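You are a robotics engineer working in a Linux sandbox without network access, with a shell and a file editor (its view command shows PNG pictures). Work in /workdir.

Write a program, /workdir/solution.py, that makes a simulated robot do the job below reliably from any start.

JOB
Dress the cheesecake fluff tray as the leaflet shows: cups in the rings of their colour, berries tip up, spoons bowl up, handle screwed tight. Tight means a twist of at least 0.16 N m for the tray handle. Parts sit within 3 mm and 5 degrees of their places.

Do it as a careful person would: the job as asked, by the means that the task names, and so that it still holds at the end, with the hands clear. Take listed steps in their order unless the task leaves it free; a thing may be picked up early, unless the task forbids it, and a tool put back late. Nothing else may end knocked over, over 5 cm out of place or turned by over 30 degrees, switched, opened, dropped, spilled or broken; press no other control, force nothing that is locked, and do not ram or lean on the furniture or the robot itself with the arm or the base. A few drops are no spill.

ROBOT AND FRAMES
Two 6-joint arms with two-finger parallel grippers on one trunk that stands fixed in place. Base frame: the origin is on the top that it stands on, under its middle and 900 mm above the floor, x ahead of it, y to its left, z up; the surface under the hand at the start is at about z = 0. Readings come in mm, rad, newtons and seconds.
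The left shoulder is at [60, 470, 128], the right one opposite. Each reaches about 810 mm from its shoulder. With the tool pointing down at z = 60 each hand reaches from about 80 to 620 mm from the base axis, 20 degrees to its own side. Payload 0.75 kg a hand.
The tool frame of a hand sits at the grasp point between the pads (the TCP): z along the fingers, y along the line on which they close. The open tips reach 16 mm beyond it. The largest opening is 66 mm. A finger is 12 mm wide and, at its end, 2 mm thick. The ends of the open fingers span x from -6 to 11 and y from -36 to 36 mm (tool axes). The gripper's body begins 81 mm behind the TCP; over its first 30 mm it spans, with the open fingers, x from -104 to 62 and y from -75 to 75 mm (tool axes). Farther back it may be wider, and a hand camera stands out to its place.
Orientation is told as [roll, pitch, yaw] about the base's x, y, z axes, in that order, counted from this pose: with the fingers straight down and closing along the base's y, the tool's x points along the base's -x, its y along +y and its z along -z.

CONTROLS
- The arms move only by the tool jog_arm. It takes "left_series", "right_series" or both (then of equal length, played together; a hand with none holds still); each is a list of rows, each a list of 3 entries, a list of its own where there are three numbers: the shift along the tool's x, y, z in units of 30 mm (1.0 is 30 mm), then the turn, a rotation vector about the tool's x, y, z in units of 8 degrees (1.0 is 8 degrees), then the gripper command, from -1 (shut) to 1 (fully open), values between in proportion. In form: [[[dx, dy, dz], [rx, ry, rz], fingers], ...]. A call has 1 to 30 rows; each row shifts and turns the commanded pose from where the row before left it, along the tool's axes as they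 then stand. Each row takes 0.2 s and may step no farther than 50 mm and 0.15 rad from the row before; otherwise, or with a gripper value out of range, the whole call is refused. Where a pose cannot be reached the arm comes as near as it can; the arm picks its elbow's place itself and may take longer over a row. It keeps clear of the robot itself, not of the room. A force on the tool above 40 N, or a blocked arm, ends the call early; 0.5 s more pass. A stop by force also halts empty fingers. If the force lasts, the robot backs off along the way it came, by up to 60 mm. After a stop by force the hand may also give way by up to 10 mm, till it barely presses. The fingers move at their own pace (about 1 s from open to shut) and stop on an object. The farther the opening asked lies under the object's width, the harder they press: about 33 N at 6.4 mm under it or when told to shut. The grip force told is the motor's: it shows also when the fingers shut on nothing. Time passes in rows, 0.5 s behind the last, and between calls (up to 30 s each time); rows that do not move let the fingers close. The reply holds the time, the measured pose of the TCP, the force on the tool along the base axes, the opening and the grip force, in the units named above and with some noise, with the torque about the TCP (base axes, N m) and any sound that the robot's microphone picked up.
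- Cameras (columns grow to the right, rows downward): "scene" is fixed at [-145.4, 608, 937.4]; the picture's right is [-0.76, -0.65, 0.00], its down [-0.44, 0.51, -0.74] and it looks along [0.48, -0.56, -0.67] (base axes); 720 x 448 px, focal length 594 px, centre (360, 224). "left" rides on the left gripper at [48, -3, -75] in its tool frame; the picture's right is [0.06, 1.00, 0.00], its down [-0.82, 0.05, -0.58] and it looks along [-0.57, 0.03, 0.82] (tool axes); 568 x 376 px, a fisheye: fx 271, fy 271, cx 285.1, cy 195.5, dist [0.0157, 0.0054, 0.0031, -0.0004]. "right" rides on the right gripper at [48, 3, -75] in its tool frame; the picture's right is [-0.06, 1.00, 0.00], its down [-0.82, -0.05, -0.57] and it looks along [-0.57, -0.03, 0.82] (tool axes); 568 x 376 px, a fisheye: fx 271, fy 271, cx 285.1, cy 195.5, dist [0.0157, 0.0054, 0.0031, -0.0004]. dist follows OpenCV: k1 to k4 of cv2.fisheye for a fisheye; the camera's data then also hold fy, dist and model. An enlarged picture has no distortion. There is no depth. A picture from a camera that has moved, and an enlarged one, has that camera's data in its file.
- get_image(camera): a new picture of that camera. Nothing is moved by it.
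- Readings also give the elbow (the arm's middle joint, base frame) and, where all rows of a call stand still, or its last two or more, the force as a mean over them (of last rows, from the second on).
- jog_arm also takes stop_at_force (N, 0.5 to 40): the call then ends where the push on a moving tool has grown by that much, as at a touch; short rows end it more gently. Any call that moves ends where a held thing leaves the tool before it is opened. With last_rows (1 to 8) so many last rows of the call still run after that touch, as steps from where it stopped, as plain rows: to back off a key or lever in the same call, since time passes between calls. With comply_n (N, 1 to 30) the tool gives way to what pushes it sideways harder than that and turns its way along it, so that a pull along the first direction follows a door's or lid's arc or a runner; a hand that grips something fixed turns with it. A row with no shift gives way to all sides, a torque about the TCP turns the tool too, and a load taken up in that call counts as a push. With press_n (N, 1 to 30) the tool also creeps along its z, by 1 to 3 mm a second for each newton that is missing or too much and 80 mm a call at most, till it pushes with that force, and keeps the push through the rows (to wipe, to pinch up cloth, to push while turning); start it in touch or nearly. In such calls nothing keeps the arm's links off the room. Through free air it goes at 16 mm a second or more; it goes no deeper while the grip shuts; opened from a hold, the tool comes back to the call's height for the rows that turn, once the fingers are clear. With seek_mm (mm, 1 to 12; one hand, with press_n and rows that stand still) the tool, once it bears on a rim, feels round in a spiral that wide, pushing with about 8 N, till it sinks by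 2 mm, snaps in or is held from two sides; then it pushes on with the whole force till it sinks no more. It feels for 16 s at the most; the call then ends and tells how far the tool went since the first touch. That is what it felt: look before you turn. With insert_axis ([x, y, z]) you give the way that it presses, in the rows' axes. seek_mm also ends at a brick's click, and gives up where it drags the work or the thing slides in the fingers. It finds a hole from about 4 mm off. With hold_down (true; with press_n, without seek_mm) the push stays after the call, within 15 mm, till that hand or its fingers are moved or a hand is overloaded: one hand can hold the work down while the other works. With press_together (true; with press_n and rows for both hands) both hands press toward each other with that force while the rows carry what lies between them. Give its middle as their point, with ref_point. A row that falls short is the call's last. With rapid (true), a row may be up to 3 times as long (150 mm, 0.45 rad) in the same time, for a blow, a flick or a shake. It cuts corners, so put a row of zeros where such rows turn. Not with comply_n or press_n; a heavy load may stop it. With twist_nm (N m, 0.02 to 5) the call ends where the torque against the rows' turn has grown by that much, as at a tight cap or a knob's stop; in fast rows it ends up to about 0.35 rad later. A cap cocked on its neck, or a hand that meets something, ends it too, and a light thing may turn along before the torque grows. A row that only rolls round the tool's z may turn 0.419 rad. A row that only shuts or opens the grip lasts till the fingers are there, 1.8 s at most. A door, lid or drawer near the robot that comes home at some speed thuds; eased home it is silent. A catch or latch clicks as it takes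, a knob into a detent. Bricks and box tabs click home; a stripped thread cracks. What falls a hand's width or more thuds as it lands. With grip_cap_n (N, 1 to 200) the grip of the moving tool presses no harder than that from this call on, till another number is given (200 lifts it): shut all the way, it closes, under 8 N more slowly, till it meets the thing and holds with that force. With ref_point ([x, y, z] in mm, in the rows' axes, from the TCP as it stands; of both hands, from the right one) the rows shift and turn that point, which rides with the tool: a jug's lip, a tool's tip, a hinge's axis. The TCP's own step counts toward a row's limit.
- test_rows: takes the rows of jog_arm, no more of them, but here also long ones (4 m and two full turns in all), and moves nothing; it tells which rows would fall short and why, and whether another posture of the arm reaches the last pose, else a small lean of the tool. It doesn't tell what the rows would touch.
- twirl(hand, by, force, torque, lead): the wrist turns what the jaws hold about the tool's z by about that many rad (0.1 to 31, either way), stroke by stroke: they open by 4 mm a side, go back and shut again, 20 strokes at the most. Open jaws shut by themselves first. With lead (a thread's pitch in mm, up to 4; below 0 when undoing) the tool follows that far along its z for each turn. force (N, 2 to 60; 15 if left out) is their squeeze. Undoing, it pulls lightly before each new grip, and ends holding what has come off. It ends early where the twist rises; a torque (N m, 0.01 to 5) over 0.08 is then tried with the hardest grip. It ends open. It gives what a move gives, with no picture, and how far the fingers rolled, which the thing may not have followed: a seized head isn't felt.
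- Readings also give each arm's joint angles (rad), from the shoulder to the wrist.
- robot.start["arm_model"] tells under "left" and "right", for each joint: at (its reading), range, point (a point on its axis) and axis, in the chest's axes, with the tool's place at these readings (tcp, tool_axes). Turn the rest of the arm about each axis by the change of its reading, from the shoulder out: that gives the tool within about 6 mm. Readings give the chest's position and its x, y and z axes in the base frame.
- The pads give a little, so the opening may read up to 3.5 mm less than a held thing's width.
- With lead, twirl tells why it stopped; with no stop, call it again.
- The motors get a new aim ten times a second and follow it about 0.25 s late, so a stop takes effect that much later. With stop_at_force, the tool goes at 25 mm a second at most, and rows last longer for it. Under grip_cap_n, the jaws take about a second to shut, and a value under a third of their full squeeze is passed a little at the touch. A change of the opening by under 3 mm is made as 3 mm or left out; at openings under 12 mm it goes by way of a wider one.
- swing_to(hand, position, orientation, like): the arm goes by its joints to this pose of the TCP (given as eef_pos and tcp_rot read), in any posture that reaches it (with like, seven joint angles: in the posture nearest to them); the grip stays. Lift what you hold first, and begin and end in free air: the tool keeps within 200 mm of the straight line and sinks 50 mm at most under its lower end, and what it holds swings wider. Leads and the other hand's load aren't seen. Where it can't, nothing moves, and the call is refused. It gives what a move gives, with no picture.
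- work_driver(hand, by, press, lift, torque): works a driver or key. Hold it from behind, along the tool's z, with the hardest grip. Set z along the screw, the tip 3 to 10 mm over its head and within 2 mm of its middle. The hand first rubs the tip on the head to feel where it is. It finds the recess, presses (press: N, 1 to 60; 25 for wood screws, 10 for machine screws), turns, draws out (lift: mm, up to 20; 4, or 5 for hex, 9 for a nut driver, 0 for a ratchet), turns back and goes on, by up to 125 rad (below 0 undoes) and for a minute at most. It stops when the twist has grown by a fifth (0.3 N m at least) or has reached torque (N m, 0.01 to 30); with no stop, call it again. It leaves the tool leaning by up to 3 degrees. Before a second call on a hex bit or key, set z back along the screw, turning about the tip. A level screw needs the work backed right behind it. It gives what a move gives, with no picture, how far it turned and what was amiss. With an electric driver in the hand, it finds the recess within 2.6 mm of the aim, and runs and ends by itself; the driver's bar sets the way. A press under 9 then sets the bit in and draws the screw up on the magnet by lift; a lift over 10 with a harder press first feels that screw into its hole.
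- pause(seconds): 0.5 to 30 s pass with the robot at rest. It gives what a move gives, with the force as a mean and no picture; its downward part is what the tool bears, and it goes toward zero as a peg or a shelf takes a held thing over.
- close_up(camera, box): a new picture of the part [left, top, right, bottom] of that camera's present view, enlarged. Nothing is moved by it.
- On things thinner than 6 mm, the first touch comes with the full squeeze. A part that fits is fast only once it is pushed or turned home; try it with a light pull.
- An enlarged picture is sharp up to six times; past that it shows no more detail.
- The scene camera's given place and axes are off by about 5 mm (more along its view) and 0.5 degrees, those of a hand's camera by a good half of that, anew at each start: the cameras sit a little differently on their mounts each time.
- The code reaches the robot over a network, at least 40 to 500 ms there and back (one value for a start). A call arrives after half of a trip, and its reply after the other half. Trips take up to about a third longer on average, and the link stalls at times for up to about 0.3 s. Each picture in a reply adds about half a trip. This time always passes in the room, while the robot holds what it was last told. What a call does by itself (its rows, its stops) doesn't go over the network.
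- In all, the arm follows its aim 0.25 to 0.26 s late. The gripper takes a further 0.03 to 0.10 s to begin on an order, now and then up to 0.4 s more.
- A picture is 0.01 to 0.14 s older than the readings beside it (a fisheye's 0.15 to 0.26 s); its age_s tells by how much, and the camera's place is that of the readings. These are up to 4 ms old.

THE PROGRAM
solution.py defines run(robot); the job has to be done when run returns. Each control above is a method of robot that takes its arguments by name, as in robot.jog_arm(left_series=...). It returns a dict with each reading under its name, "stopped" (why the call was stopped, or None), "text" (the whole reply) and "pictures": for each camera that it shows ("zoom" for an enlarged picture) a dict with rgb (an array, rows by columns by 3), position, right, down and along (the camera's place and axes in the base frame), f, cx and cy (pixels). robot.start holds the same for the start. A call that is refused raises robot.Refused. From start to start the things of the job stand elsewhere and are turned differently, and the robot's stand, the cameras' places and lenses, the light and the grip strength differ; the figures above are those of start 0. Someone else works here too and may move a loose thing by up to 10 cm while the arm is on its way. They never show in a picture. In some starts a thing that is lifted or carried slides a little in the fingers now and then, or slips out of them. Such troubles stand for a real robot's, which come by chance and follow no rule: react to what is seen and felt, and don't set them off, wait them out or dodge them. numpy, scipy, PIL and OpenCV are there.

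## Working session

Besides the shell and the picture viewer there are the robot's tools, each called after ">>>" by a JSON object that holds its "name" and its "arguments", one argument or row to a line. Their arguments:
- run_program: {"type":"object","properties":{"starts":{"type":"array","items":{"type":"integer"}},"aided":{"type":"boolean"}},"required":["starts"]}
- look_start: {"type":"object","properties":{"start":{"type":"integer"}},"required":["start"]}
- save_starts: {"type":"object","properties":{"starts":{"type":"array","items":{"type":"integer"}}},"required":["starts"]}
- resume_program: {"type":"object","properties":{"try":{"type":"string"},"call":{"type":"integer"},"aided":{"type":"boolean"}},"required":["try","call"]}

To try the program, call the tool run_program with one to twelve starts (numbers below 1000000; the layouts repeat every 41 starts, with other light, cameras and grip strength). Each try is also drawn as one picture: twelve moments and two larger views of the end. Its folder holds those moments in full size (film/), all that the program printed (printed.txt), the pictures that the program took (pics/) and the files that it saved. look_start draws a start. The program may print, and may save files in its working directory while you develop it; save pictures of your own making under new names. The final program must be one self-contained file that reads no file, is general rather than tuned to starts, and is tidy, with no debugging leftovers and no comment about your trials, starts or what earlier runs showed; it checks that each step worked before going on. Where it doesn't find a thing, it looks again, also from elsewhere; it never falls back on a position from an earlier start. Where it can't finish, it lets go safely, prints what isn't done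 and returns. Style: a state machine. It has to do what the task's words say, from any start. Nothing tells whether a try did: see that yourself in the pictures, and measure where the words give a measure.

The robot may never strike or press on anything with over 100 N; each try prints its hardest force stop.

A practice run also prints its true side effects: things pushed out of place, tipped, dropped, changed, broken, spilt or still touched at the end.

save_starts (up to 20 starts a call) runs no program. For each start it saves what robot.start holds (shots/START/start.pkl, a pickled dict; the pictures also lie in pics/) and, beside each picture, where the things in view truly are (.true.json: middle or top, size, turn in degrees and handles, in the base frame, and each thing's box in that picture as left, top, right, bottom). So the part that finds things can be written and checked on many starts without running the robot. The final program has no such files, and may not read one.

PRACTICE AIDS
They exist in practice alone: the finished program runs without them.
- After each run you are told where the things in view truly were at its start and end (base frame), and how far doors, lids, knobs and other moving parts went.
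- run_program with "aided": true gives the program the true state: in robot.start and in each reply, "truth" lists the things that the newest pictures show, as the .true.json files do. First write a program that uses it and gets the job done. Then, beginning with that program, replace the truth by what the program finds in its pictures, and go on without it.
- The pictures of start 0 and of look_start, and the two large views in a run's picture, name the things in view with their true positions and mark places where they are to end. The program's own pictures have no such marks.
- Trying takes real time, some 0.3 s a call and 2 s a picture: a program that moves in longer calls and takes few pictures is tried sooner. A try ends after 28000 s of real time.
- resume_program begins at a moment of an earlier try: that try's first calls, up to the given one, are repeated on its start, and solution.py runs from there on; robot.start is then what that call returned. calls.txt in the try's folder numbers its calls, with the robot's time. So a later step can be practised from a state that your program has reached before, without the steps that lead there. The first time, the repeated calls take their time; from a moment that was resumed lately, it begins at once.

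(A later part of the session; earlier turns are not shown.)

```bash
    name, count, shape, sure = "berry", 6, BERRY, 0.5
    pinch, tilts, opening, release, widths = 14.5, (38, 44, 32, 50), 42.0, 37.0, (20, 34)
    hover, lift, over, low, depths = (20, 26), 20, 26, 8, (0,)
    force, tolerance = 6.3, 2.0
    slide = (0.5, 0.6, 4.0), (0.005, 0.005, 0.0)


class Handle(Part):
    name, count, shape, sure = "handle", 1, HANDLE, 0.45
    pinch, tilts, opening, release, widths = 124.0, (26, 30, 22, 34), 44.0, 42.0, (24, 33)
    hover, lift, over, low, depths = (15, 50), 30, 24, 13, (0,)
    tolerance = 3.0
    slide = (1.0, 0.6, 4.0), (0.008, 0.012, 0.0)


class Seat:
    """A place on the tray for one part, as the point where its foot goes in the tray's frame."""

    def __init__(self, kind, place, flavour=None, rests_on=None):
        self.kind, self.place, self.flavour, self.rests_on = kind, place, flavour, rests_on
        self.part, self.attempts = None, 0

    def __str__(self):
        return " ".join(filter(None, [self.flavour, self.kind.name]))


def post(shape, pose):
    """The upright post (x, y, radius, top) that holds a shape."""
    points = apply(pose, (shape.glass or shape).mesh.reshape(-1, 3))
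    centre = (points.min(0) + points.max(0))[:2] / 2
    top = apply(pose, shape.mesh.reshape(-1, 3))[:, 2].max()
    return [*centre, np.linalg.norm(points[:, :2] - centre, axis=1).max(), max(top, points[:, 2].max())]


class Table:
    """What is known of the tray, its seats, the parts and the stands they came in."""

    DISH = 60.5         # height of the hollow in the fluff over a cup's foot
    WELL = 9.0          # depth of a ring's well
    THREAD = 9.0        # height over the deck at which the handle rests before it is screwed down
    BOSS = 3.0          # and after

    def __init__(self, tray):
        self.tray, self.seats, self.parts, self.stands = tray, [], [], []

    def lay_seats(self, ring_flavours):
        cups = [Seat(Cup, well - UP * self.WELL, flavour) for well, flavour in zip(WELLS, ring_flavours)]
        self.seats = (cups + [Seat(Spoon, sleeve + UP * 0.5) for sleeve in SLEEVES]
                      + [Seat(Berry, cup.place + UP * self.DISH, rests_on=cup) for cup in cups]
                      + [Seat(Handle, UP * self.THREAD)])

    def spot(self, seat):
        return apply(self.tray, seat.place)

    def move_tray(self, tray):
        for part in self.parts:
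            if part.seat:
                part.pose = tray @ invert(self.tray) @ part.pose
        self.tray = tray

    def fittings(self):
        """The tray's own shapes and the cups seated in it."""
        return ([(PLATE, self.tray), (STUD, self.tray)] + [(RING, self.tray @ frame(well)) for well in WELLS]
                + [(SLEEVE, self.tray @ frame(sleeve)) for sleeve in SLEEVES]
                + [(CUP, part.pose) for part in self.parts if part.seat and isinstance(part, Cup)])

    def loose(self, *without):
        """All other shapes, but for these parts."""
        return self.stands + [(part.shape, part.pose) for part in self.parts
                              if part not in without and not (part.seat and isinstance(part, Cup))]

    def solids(self, *without):
        gone = [part.pose for part in without if part]
        return [solid for solid in self.fittings() if not any(solid[1] is pose for pose in gone)] + self.loose(*without)

    def sight_tray(self, view, spot, extra=()):
        """How the tray lies round a spot as one picture shows it: the move from where it is believed, or None."""
        near, far = [], []
        for shape, pose in self.fittings():
            (near if shape is PLATE or span(pose[:3, 3], spot) < 90 else far).append((shape, pose))
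        for spread in (2.5, 7.0):
            fit = Fit(view, near, frame(spot), covariance([spread, spread, 2], 0.002 * spread), far + list(extra))
            if fit.score > 0.38:
                return fit.pose @ frame(-spot)
        return None

    def is_free(self, pose, shape, *without):
        """Whether a shape at this pose stands clear of all that is known."""
        x, y, radius, _ = post(shape, pose)
        posts = np.array([post(*solid) for solid in self.solids(*without)])
        return np.all(np.hypot(posts[:, 0] - x, posts[:, 1] - y) > 0.8 * (posts[:, 2] + radius))

    def find_standing(self, kind, views, centre, reach, *without):
        """(score, pose) of what the pictures show of this kind standing on the board, the best first."""
        shapes = [kind.shape] + [kind.stand] * (kind.stand is not None)
        others, found = self.solids(*without), []
        for yaw in np.radians([0, 60, 120] if kind.shape.flat else [0]):
            for _, pose in scan(views, shapes, spun(frame([centre[0], centre[1], BOARD]), yaw), reach, others):
                if self.is_free(pose, kind.shape, *without) and on_wood(views, pose, kind.shape.radius):
                    doubt = covariance([3, 3, 0.5], [0.003, 0.003, 0.25 * kind.shape.flat])
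                    pose, _, score = observe(views, [(shape, pose) for shape in shapes], pose, doubt, others)
                    found.append((score, pose))
        best = []
        for score, pose in sorted(found, key=lambda entry: -entry[0]):
            if all(span(pose[:3, 3], other[:3, 3]) > 1.7 * kind.shape.radius for _, other in best):
                best.append((score, upright(pose)))
        return best


def on_wood(views, pose, radius):
    """Whether the pictures show the board round a foot."""
    points = apply(pose, (radius + 4) * around(24))
    shares = [0.0]
    for view in views:
        pixels = view.project(points)
        rgb = view.colours(pixels)[view.contains(pixels) & ~behind_fingers(view, points)]
        if len(rgb) > 12:
            shares.append(np.mean((rgb.mean(1) > 45) & (warmth(rgb) > 0.25) | (rgb[:, 0] > 245)))
    return max(shares) > 0.65


E
cat > src/70_job.py <<'E'
# ---------------------------------------------------------------- the job

class Job:
    """The state machine. Each state is a method that gives the next state, or None at the end."""

    ATTEMPTS = 5        # tries at one seat
    SEARCHES = 5        # searches for one part
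    INSPECTIONS = 4
    # azimuth from the arm's side and tilt of the hand in degrees, its distance back and its height
    SURVEY_POSES = [(0, 0, 0, 250), (90, 0, 40, 220), (55, 15, 60, 220), (90, 30, 50, 200), (30, 30, 40, 200),
                    (55, 45, 20, 190), (140, 0, 0, 220), (200, -25, 0, 240), (120, 0, 20, 220), (55, 20, 70, 260)]

    def __init__(self, robot):
        self.robot = robot
        self.arms = [Arm(robot, "right"), Arm(robot, "left")]
        self.table = None
        self.part = self.seat = None    # the part being handled and its seat; no seat while it is only stood up
        self.grasp = self.goal = None   # the tool's pose on the part, and the part's pose where it is to go
        self.held = None                # the part's pose on the tool while it is held
        self.surveys = self.inspections = self.troubles = 0
        self.tight = False

    def run(self):
        state = self.survey
        while state:
            try:
                state = state()
            except (Trouble, self.robot.Refused) as trouble:
                print("In %s: %s." % (state.__name__, trouble))
                self.troubles += 1
                state = self.recover if self.troubles < 40 else None
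        self.report()

    # ---- moving about

    def room(self, arm, *without):
        other = self.arms[arm is self.arms[0]]
        body = np.vstack([carried(other.pose, hand_spheres(other.opening)), arm_spheres(other.chain, other.angles)])
        if self.table is None or not self.table.parts:
            return Room(BOARD + 95, spheres=body)
        return Room(BOARD, [post(*solid) for solid in self.table.solids(*without)], body)

    def try_go(self, arm, goal):
        """Moves the hand, with what it holds, clear of everything to a pose. Tells whether there was a way."""
        spheres, load = hand_spheres(arm.opening), []
        if self.held is not None and arm is self.part.arm:
            spheres, load = np.vstack([spheres, carried(self.held, self.part.spheres())]), [self.part]
        room = self.room(arm, *load)
        poses = room.route(arm, goal, spheres) if room.along([goal], spheres) > 0 and arm.reaches(goal) else None
        if poses:
            arm.move(*poses)
        return bool(poses)

    def go(self, arm, goal):
        if not self.try_go(arm, goal):
            raise Trouble("no clear way for the %s hand" % arm.side)

    def park(self, arm):
        pose = hand_at(np.array([300.0, arm.sign * 370.0, 300.0]), -0.4 * arm.sign, 0.0)
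        if span(arm.pose[:3, 3], pose[:3, 3]) > 20 or arm.pose[2, 3] < 280:
            self.go(arm, pose)

    def call_in(self, arm):
        """Sends the other arm out of this one's way."""
        self.park(self.arms[arm is self.arms[0]])

    def watch(self, arm, points, stations, count):
        """Enlarged pictures of the points from the first stations (turn, slant, distance) that can be reached."""
        middle, views = np.mean(points, 0), []
        for turn, slant, distance in stations:
            azimuth = bearing(middle - arm.chain.shoulder) + arm.sign * np.radians(turn)
            if len(views) < count and self.try_go(arm, vantage(arm, middle, azimuth, np.radians(slant), distance)):
                views.append(arm.look_at(points))
        return views

    # ---- getting to know the place

    def survey(self):
        """Finds the tray, calibrates each arm on it and takes stock of the parts on that arm's side."""
        self.table, self.surveys = None, self.surveys + 1
        table, overviews = None, {}
        for arm in self.arms:
            self.call_in(arm)
            tray = self.calibrate(arm, table.tray if table else self.find_tray(arm), first=table is None)
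            if table is None:
                table = Table(tray)
                table.lay_seats(flavours([tint(arm.survey_views, apply(tray, well + 26 * around(24)))
                                          for well in WELLS]))
            overviews[arm] = self.overview(arm, tray, [(-35, 240), (75, 330), (-35, 330)])
        self.table = table
        for kind in (Cup, Berry, Handle, Spoon):
            self.take_stock(kind, overviews)
        return self.choose

    def find_tray(self, arm):
        for x, y in [(320, 40), (320, -120), (320, 200), (420, 40), (230, 40), (320, 330)]:
            if self.try_go(arm, frame([x, arm.sign * y, 300], hand_rotation(-0.5 * arm.sign, -0.1))):
                view = arm.look()
                pose = spot_tray(view)
                if pose is not None:
                    pose, _, share = fit_tray(view, pose)
                    if share > 0.4:
                        return frame([*view.hit(view.project(pose[:3, 3]), DECK)], upright(pose)[:3, :3])
        raise Trouble("the tray is not to be seen")

    def calibrate(self, arm, tray, first):
        """Fits the arm's errors to views of the tray. The first arm also fixes where the tray stands."""
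        sightings, arm.survey_views = [], []
        for azimuth, tilt, back, height in self.SURVEY_POSES:
            azimuth = -arm.sign * np.radians(azimuth)
            place = np.array([tray[0, 3] - 20, tray[1, 3] + arm.sign * 50, height]) - heading(azimuth) * back
            if not self.try_go(arm, frame(place, hand_rotation(azimuth, np.radians(tilt)))):
                continue
            view = arm.look()
            arm.survey_views.append(view)
            seen = spot_tray(view)
            if seen is not None:
                sixths = np.round(wrap(bearing(tray[:3, 0]) - bearing(seen[:3, 0])) / (np.pi / 3))
                seen, information, share = fit_tray(view, spun(seen, sixths * np.pi / 3))
                if share > 0.4:
                    sightings.append(sighting(view, tray, seen, information))
                    arm.chain.calibrate(sightings, None)
        if len(sightings) < 5:
            raise Trouble("the %s camera saw too little of the tray" % arm.side)
        fingers = fit_fingers(arm.survey_views, arm.chain.mount)
        misfits = arm.chain.calibrate(sightings, fingers)
        if np.sum(misfits > 6) > 1:
            raise Trouble("the %s camera's views of the tray disagree" % arm.side)
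        if first:
            shift = frame(-arm.chain.errors[6:9] * [1, 1, 0])
            tray = shift @ tray
            arm.chain.calibrate([(angles, shift @ pose, weight) for angles, pose, weight in sightings], fingers)
        for view in arm.survey_views:
            view.pose = arm.chain.real(view.angles)[0] @ arm.chain.real_mount()
            view.hand = arm.chain.real(view.angles)[0]
        return tray

    def overview(self, arm, tray, places):
        """Pictures of the arm's side of the board from places (ahead, aside) of the tray."""
        poses = [frame([tray[0, 3] + ahead, tray[1, 3] + arm.sign * aside, 320], hand_rotation(0.0, np.radians(-10)))
                 for ahead, aside in places]
        return [arm.look() for pose in poses if self.try_go(arm, pose)]

    def take_stock(self, kind, overviews):
        """Adds the parts of one kind to the table, with more pictures from elsewhere while some are missing."""
        table, parts = self.table, []
        for more in ([], [(20, 190), (60, 260)], [(-90, 280), (20, 400)]):
            found = []
            for arm, views in overviews.items():
                if more:
                    self.call_in(arm)
                    views += self.overview(arm, table.tray, more)
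                centre = table.tray[:3, 3] + [0, arm.sign * 290, 0]
                poses = table.find_standing(kind, views, centre, (180, 180))
                if kind.stand:
                    poses = self.look_closer(arm, kind, [pose for score, pose in poses[:8] if score > 0.3])
                found += [(score, arm, pose) for score, pose in poses if score > kind.sure]
            parts = [kind(arm, pose) for _, arm, pose in sorted(found, key=lambda entry: -entry[0])[:kind.count]]
            if len(parts) == kind.count:
                break
        table.parts += parts
        if kind.stand:
            table.stands += [(kind.stand, part.pose) for part in parts]
        if kind is Cup:
            top = np.vstack([radius * around(16) for radius in (8, 14, 20)]) + UP * 64
            for part, name in zip(parts, flavours([tint(overviews[p.arm], apply(p.pose, top)) for p in parts])):
                part.flavour = name

    def look_closer(self, arm, kind, poses):
        """(score, pose) for slim parts in their stands, from enlarged pictures."""
        found = []
        while poses:
            group = [pose for pose in poses if span(pose[:3, 3], poses[0][:3, 3]) < 190]
            poses = [pose for pose in poses if span(pose[:3, 3], poses[0][:3, 3]) >= 190]
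            self.call_in(arm)
            points = [apply(pose, UP * height) for pose in group for height in (0, kind.shape.height)]
            views = self.watch(arm, points, [(0, 35, 250), (-35, 30, 250), (30, 30, 270), (0, 15, 280)], 2)
            for pose in group:
                doubt = covariance([3, 3, 0.5], [0.01, 0.01, 0.2])
                pose, _, score = observe(views, [(kind.shape, pose), (kind.stand, pose)], pose, doubt,
                                         self.table.solids())
                found.append((score, upright(pose)))
        return found

    # ---- one part after the other

    def choose(self):
        """Picks the next seat in the leaflet's order, the farthest first, and the part for it."""
        table = self.table
        for self.part in table.parts:
            if self.part.lost and self.part.searches < self.SEARCHES:
                return self.search
        for kind in (Cup, Spoon, Berry, Handle):
            pairs = [(seat, part) for seat in table.seats for part in table.parts
                     if seat.kind is kind and isinstance(part, kind) and part.flavour == seat.flavour
                     and not (seat.part or part.seat or part.lost) and seat.attempts < self.ATTEMPTS
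                     and (seat.rests_on is None or seat.rests_on.part)]
            if pairs:
                self.seat, self.part = min(pairs, key=self.urgency)
                self.seat.attempts += 1
                return self.approach
        return self.finish

    def urgency(self, pair):
        seat, part = pair
        spot, shoulder = self.table.spot(seat), part.arm.chain.shoulder
        return span(part.middle, spot) > 20, -round(span(spot, shoulder)), span(part.middle, shoulder)

    def plan(self):
        """Chooses how to take the part and how to turn it, so that the hand is clear at both ends."""
        part, arm = self.part, self.part.arm
        room = self.room(arm, part)
        grasps = [(2.0 * rank, hand_at(UP * part.pinch, azimuth, np.radians(tilt)))
                  for rank, tilt in enumerate(part.tilts) for azimuth in part.azimuths]
        goal = frame(self.table.spot(self.seat), part.pose[:3, :3])
        goals = [goal] if part.shape.flat else [spun(goal, azimuth) for azimuth in part.azimuths]
        below = self.seat.rests_on.part if self.seat.rests_on else None
        there = self.room(arm, part, below)
        takes = [(penalty, part.pose @ grasp, grasp) for penalty, grasp in grasps]
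        for _, _, grasp in room.postures(arm, takes, part.opening, max(part.hover[1], part.lift)):
            puts = [(0.0, goal @ grasp, goal) for goal in goals]
            for _, _, goal in there.postures(arm, puts, part.release, max(part.hover[1], part.over)):
                return grasp, goal
        raise Trouble("no way to bring the %s to its seat" % part.name)

    def hover_over(self, pose):
        back, up = self.part.hover
        return shifted(pose, UP * up - back * unit(np.cross(pose[:3, 1], UP)))

    def picture_of(self, pose, *points):
        """A picture from the working hand of the part at this pose, and of more points."""
        shape = self.part.shape
        if isinstance(self.part, Cup):
            return self.part.arm.look()
        return self.part.arm.look_at(np.vstack([apply(pose, shape.mesh.reshape(-1, 3)), *points]), 25)

    def approach(self):
        """Brings the open hand near the part and sees exactly where it stands."""
        part, arm, table = self.part, self.part.arm, self.table
        self.call_in(arm)
        self.grasp, self.goal = self.plan()
        if abs(arm.opening - part.opening) > 2:
            arm.set_opening(part.opening)
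        self.go(arm, self.hover_over(part.pose @ self.grasp))
        view = self.picture_of(part.pose)
        stands = [(shape, part.pose) for shape, pose in table.stands if span(pose[:3, 3], part.pose[:3, 3]) < 6]
        others = [solid for solid in table.solids(part) if not stands or span(solid[1][:3, 3], part.pose[:3, 3]) > 6]
        spread = 1.0 if part.shape.flat and not stands else 2.5
        doubt = covariance([spread, spread, 1.3], [0.005, 0.005, 0] if stands else [part.sway, part.sway, 0])
        fit = Fit(view, [(part.shape, part.pose)] + stands, part.pose, doubt, others)
        if fit.score < part.sure:
            print("The %s is not where it was." % part.name)
            part.lost = True
            self.seat.attempts -= 1
            return self.choose
        part.pose = upright(fit.pose)
        return self.grip

    def grip(self):
        """Takes the part and lifts it."""
        part, arm = self.part, self.part.arm
        grasp = part.pose @ self.grasp
        arm.move(shifted(grasp, UP * 0.7 * part.hover[1]), grasp, stride=12)
        arm.settle(grasp, within=(0.7, 0.7, 1.2))
        arm.set_opening(0, part.force)
        if not part.widths[0] < arm.opening < part.widths[1]:
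            raise Trouble("the fingers did not close on the %s" % part.name)
        held = invert(arm.pose) @ part.pose
        self.held = shifted(held, [0, -apply(held, UP * part.pinch)[1], 0])
        arm.move(arm.aimed(shifted(grasp, UP * part.lift)), stride=10)
        return self.carry

    def carry(self):
        """Brings the part over its seat and sees how it sits in the fingers and where the seat lies."""
        part, arm, table = self.part, self.part.arm, self.table
        self.go(arm, shifted(self.goal, UP * part.over) @ invert(self.held))
        spot = table.spot(self.seat)
        view = self.picture_of(arm.pose @ self.held, spot + 22 * around(4))
        pose, pinch = view.hand @ self.held, frame(apply(view.hand, PINCH))
        axes = rot(UP * bearing(np.cross(view.hand[:3, 1], UP)))
        for growth in (1.0, 2.5):
            doubt = covariance(*part.slide, axes) * growth ** 2
            fit = Fit(view, [(part.shape, pose)], pinch, doubt, table.solids(part))
            if fit.score > part.sure:
                break
        else:
            raise Trouble("the %s is not in the fingers as it was taken" % part.name)
        pose = fit.pose @ invert(pinch) @ pose
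        self.held = invert(view.hand) @ pose
        seen = table.sight_tray(view, spot, table.loose(part) + [(part.shape, pose)])
        if seen is None:
            raise Trouble("the tray is not where it was")
        self.goal = frame(apply(seen, spot), self.goal[:3, :3])
        return self.lower

    def lower(self):
        """Lowers the part into its seat, and makes sure that it went all the way."""
        part, arm, foot = self.part, self.part.arm, self.held[:3, 3]
        put = self.goal @ invert(self.held)
        arm.move(arm.aimed(shifted(put, UP * part.low), foot), stride=12)
        arm.settle(shifted(put, UP * part.low), foot, (0.6, 0.6, 2.5))
        for depth in part.depths:
            arm.move(arm.aimed(shifted(put, UP * depth), foot), stride=4.5, free=False)
            if arm.miss(put, foot)[2] > max(depth, 0) + 4:
                raise Trouble("the %s does not go into its seat" % part.name)
        if part.stand:
            self.touch_down(put)
        return self.release

    def touch_down(self, put):
        """Lowers the part till it bears on its seat's floor, then eases off."""
        arm, foot = self.part.arm, self.held[:3, 3]
        for depth in (-3.0, -6.0, -9.0, -12.0):
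            arm.move(arm.aimed(shifted(put, UP * depth), foot), stride=4.5, free=False)
            if arm.miss(put, foot)[2] > depth + 1.6:
                break
        arm.move(shifted(arm.pose, -UP * 0.3), free=False)

    def release(self):
        part, arm = self.part, self.part.arm
        arm.set_opening(part.release)
        part.pose, self.held = self.goal, None
        if isinstance(part, Handle):
            return self.screw
        pose = arm.pose
        arm.move(shifted(pose, UP * 0.7 * part.hover[1]), self.hover_over(pose), stride=12)
        return self.check

    def check(self):
        """Looks whether the part sits as it should; if not it is taken up again."""
        part, seat = self.part, self.seat
        view = self.picture_of(part.pose, self.table.spot(seat) + 30 * around(4))
        if self.sits_well(part, seat, view):
            part.seat, seat.part = seat, part
        return self.choose

    def sits_well(self, part, seat, view):
        table = self.table
        spot = table.spot(seat)
        seen = table.sight_tray(view, spot, table.loose())
        place = frame(apply(np.eye(4) if seen is None else seen, spot), upright(part.pose)[:3, :3])
        if part.shape.flat:
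            doubt = covariance([1.5, 0.3, 0.3], [0.004, 0.08, 0.0], place[:3, :3])
        else:
            doubt = covariance([2.0, 2.0, 0.5], [0.02, 0.02, 0.0])
        fit = Fit(view, [(part.shape, place)], place, doubt, table.solids(part))
        middle = UP * part.shape.height / 2
        offset = span(apply(fit.pose, middle), apply(place, middle))
        part.pose = frame(spot + fit.pose[:3, 3] - place[:3, 3], place[:3, :3])
        part.lost = fit.score < part.sure
        if part.lost or offset > part.tolerance or lean(fit.pose) > np.radians(3.5):
            print("The %s does not sit right (%.1f mm, %.1f degrees off)." % (seat, offset, np.degrees(lean(fit.pose))))
            return False
        return True

    # ---- the handle

    def screw(self):
        """Turns the handle down with a light grip, stroke by stroke, then tightens it with a firm one."""
        part, arm = self.part, self.part.arm
        grasp = part.pose @ invert(frame([0, 0, 0], invert(part.pose)[:3, :3] @ part.pose[:3, :3])) @ self.grasp
        axis = part.pose[:3, 3] * [1, 1, 0]
        azimuth, tilt = bearing(np.cross(grasp[:3, 1], UP)), lean(grasp @ frame([0, 0, 0], HAND_DOWN))
        height = part.pose[2, 3] + part.pinch - 2

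        def cone(*angles):
            return [hand_at(axis + UP * height, azimuth + np.radians(angle), tilt) for angle in angles]

        angle = 0
        for stroke in range(16):
            arm.move(*cone(*np.arange(angle, 56, 10), 55))
            arm.settle(*cone(55), within=(0.6, 0.6, 1.5))
            angle = -55
            if stroke < 11:
                arm.set_opening(0, 8)
                arm.move(*cone(*np.arange(50, -56, -5)), free=False)
            else:
                arm.set_opening(0)
                for angle in range(45, -56, -10):
                    arm.move(*cone(angle + 5, angle), free=False)
                    self.tight = arm.twist() > 0.26
                    if self.tight:
                        break
            arm.set_opening(part.release)
            if self.tight:
                break
        pose = arm.pose
        arm.move(shifted(pose, UP * 0.7 * part.hover[1]), self.hover_over(pose), stride=12)
        part.seat, self.seat.part = self.seat, part
        return self.choose

    # ---- when something goes wrong

    def search(self):
        """Looks for a part that is not where it was."""
        part, arm = self.part, self.part.arm
        part.searches += 1
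        self.call_in(arm)
        centre = np.array([*part.middle[:2], BOARD])
        views = self.watch(arm, centre + 130 * around(4), [(0, 5, 300), (40, 15, 300), (-40, 15, 300), (0, 25, 320)], 3)
        found = self.table.find_standing(type(part), views, centre, (135, 135), part)
        if found and found[0][0] > part.sure:
            part.pose, part.lost = found[0][1], False
        return self.choose

    def recover(self):
        if self.table is None:
            return self.survey if self.surveys < 3 else None
        part, arm = self.part, self.part.arm
        arm.set_opening(part.opening)
        if self.held is not None:
            part.pose, self.held = arm.pose @ self.held, None
        part.lost = True
        arm.move(shifted(arm.pose, UP * 40))
        return self.choose

    def finish(self):
        for arm in self.arms:
            self.park(arm)

    def report(self):
        seats = self.table.seats if self.table else []
        undone = [str(seat) for seat in seats if not seat.part] + ["tightening the handle"] * (not self.tight)
        print("Not done: %s." % ", ".join(undone if seats else ["anything"]) if undone else "The tray is dressed.")


def run(robot):
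    Job(robot).run()
E
python3 - <<'E'
p='/workdir/src/30_arm.py'; s=open(p).read()
s=s.replace("        self.sightings, self.fingers = [], None\n","        self.sign = 1 if side == \"left\" else -1\n")
open(p,'w').write(s)
E
cat > dev/trace.py <<'E'


# ---- development only: tracing
import pickle as _pickle, traceback as _tb, time as _time
np.set_printoptions(precision=1, suppress=True, linewidth=220)
LOG = []; NOTES = []; TRUTH = {}
class Tap:
    def __init__(s, robot): s.robot = robot; s.Refused = robot.Refused; s.start = s.strip('start', {}, robot.start)
    def strip(s, name, k, r):
        r = dict(r)
        if name not in ('get_image', 'close_up', 'start'): r['pictures'] = {}
        LOG.append(dict(name=name, args=k, reply=r)); r = dict(r); r.pop('truth', None); return r
    def __getattr__(s, name):
        return lambda **k: s.strip(name, k, getattr(s.robot, name)(**k))
def note(*a):
    NOTES.append((len(LOG) - 1, ' '.join(str(np.round(x, 2)) if isinstance(x, (float, np.floating)) else str(x) for x in a)))
_print = print
def print(*a): note('>>', *a); _print('[%d]' % (len(LOG) - 1), *a)
def truth_near(name, p):
    for e in reversed(LOG):
        if e['name'] in ('get_image', 'close_up'):
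            T = [t for t in e['reply'].get('truth') or [] if t['name'].endswith(name)]
            t = min(T, key=lambda t: np.linalg.norm(t['centre'] - p)) if T else None
            return t if t and np.linalg.norm(t['centre'] - p) < 25 else None
FITS = []; _init = Fit.__init__
def _fit(s, view, parts, pose, doubt, others=()):
    _init(s, view, parts, pose, doubt, others)
    if STATE[0] not in ('survey', 'search'):
        o = s.outline(); FITS.append(dict(n=view.n, state=STATE[0], pixels=o.pixels, score=s.score))
        note('   fit', len(parts), '%.2f/%.2f' % (s.score, s.shown), difference(s.pose, pose) * [1, 1, 1, 57, 57, 57])
Fit.__init__ = _fit; STATE = ['']
_view = Arm._view
def _v(s, picture):
    v = _view(s, picture); v.n = len(LOG) - 1; LOG[-1]['view'] = dict(pose=v.pose, hand=v.hand, opening=v.opening, state=STATE[0]); return v
Arm._view = _v
def _wrap(name):
    f = getattr(Job, name)
    def g(job):
        STATE[0] = name; t = _time.process_time(); p = job.part
        note(name, p.name if p else '', p.pose[:3, 3] if p and name in ('approach', 'search') else '')
        r = f(job); p = job.part; dt = _time.process_time() - t
        if dt > 4: note('   cpu', dt)
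        if name == 'survey': note('   tray', job.table.tray[:3, 3], [s.flavour for s in job.table.seats[:6]], [(q.name, q.flavour, q.pose[:2, 3].round().tolist(), round(np.degrees(bearing(q.pose[:3, 0])))) for q in job.table.parts])
        if name in ('grip',): note('   width', p.arm.opening, p.arm.reply[p.arm.side + '_grip_force'], 'tilt', np.degrees(np.arccos(-p.arm.pose[2, 2])))
        if name == 'lower': d = difference(p.arm.pose @ job.held, job.goal); note('   miss', d * [1, 1, 1, 57, 57, 57], p.arm.reply[p.arm.side + '_contact_force'])
        if name in ('check', 'search', 'approach'):
            t = truth_near(p.name, p.middle); note('   believed', p.middle, 'true', t and (t['centre'], t['yaw'], t['tilt']))
        return r
    g.__name__ = name; setattr(Job, name, g)
for _n in 'survey approach grip carry lower release check screw search recover finish inspect put_back'.split():
    if hasattr(Job, _n): _wrap(_n)
def epilogue(job, tap):
    pass
def run(robot):
    tap = Tap(robot); job = Job(tap)
    try: job.run(); epilogue(job, tap)
    except BaseException: print(_tb.format_exc()[-1500:])
    _pickle.dump((LOG, FITS), open('log.pkl', 'wb'))
    open('notes.txt', 'w').write('\n'.join('%d %s' % n for n in NOTES))
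E
bash dev/build.sh dev/trace.py; python3 -m pyflakes solution.py 2>/dev/null | head; wc -l solution.py
```

```text
1735 solution.py
```

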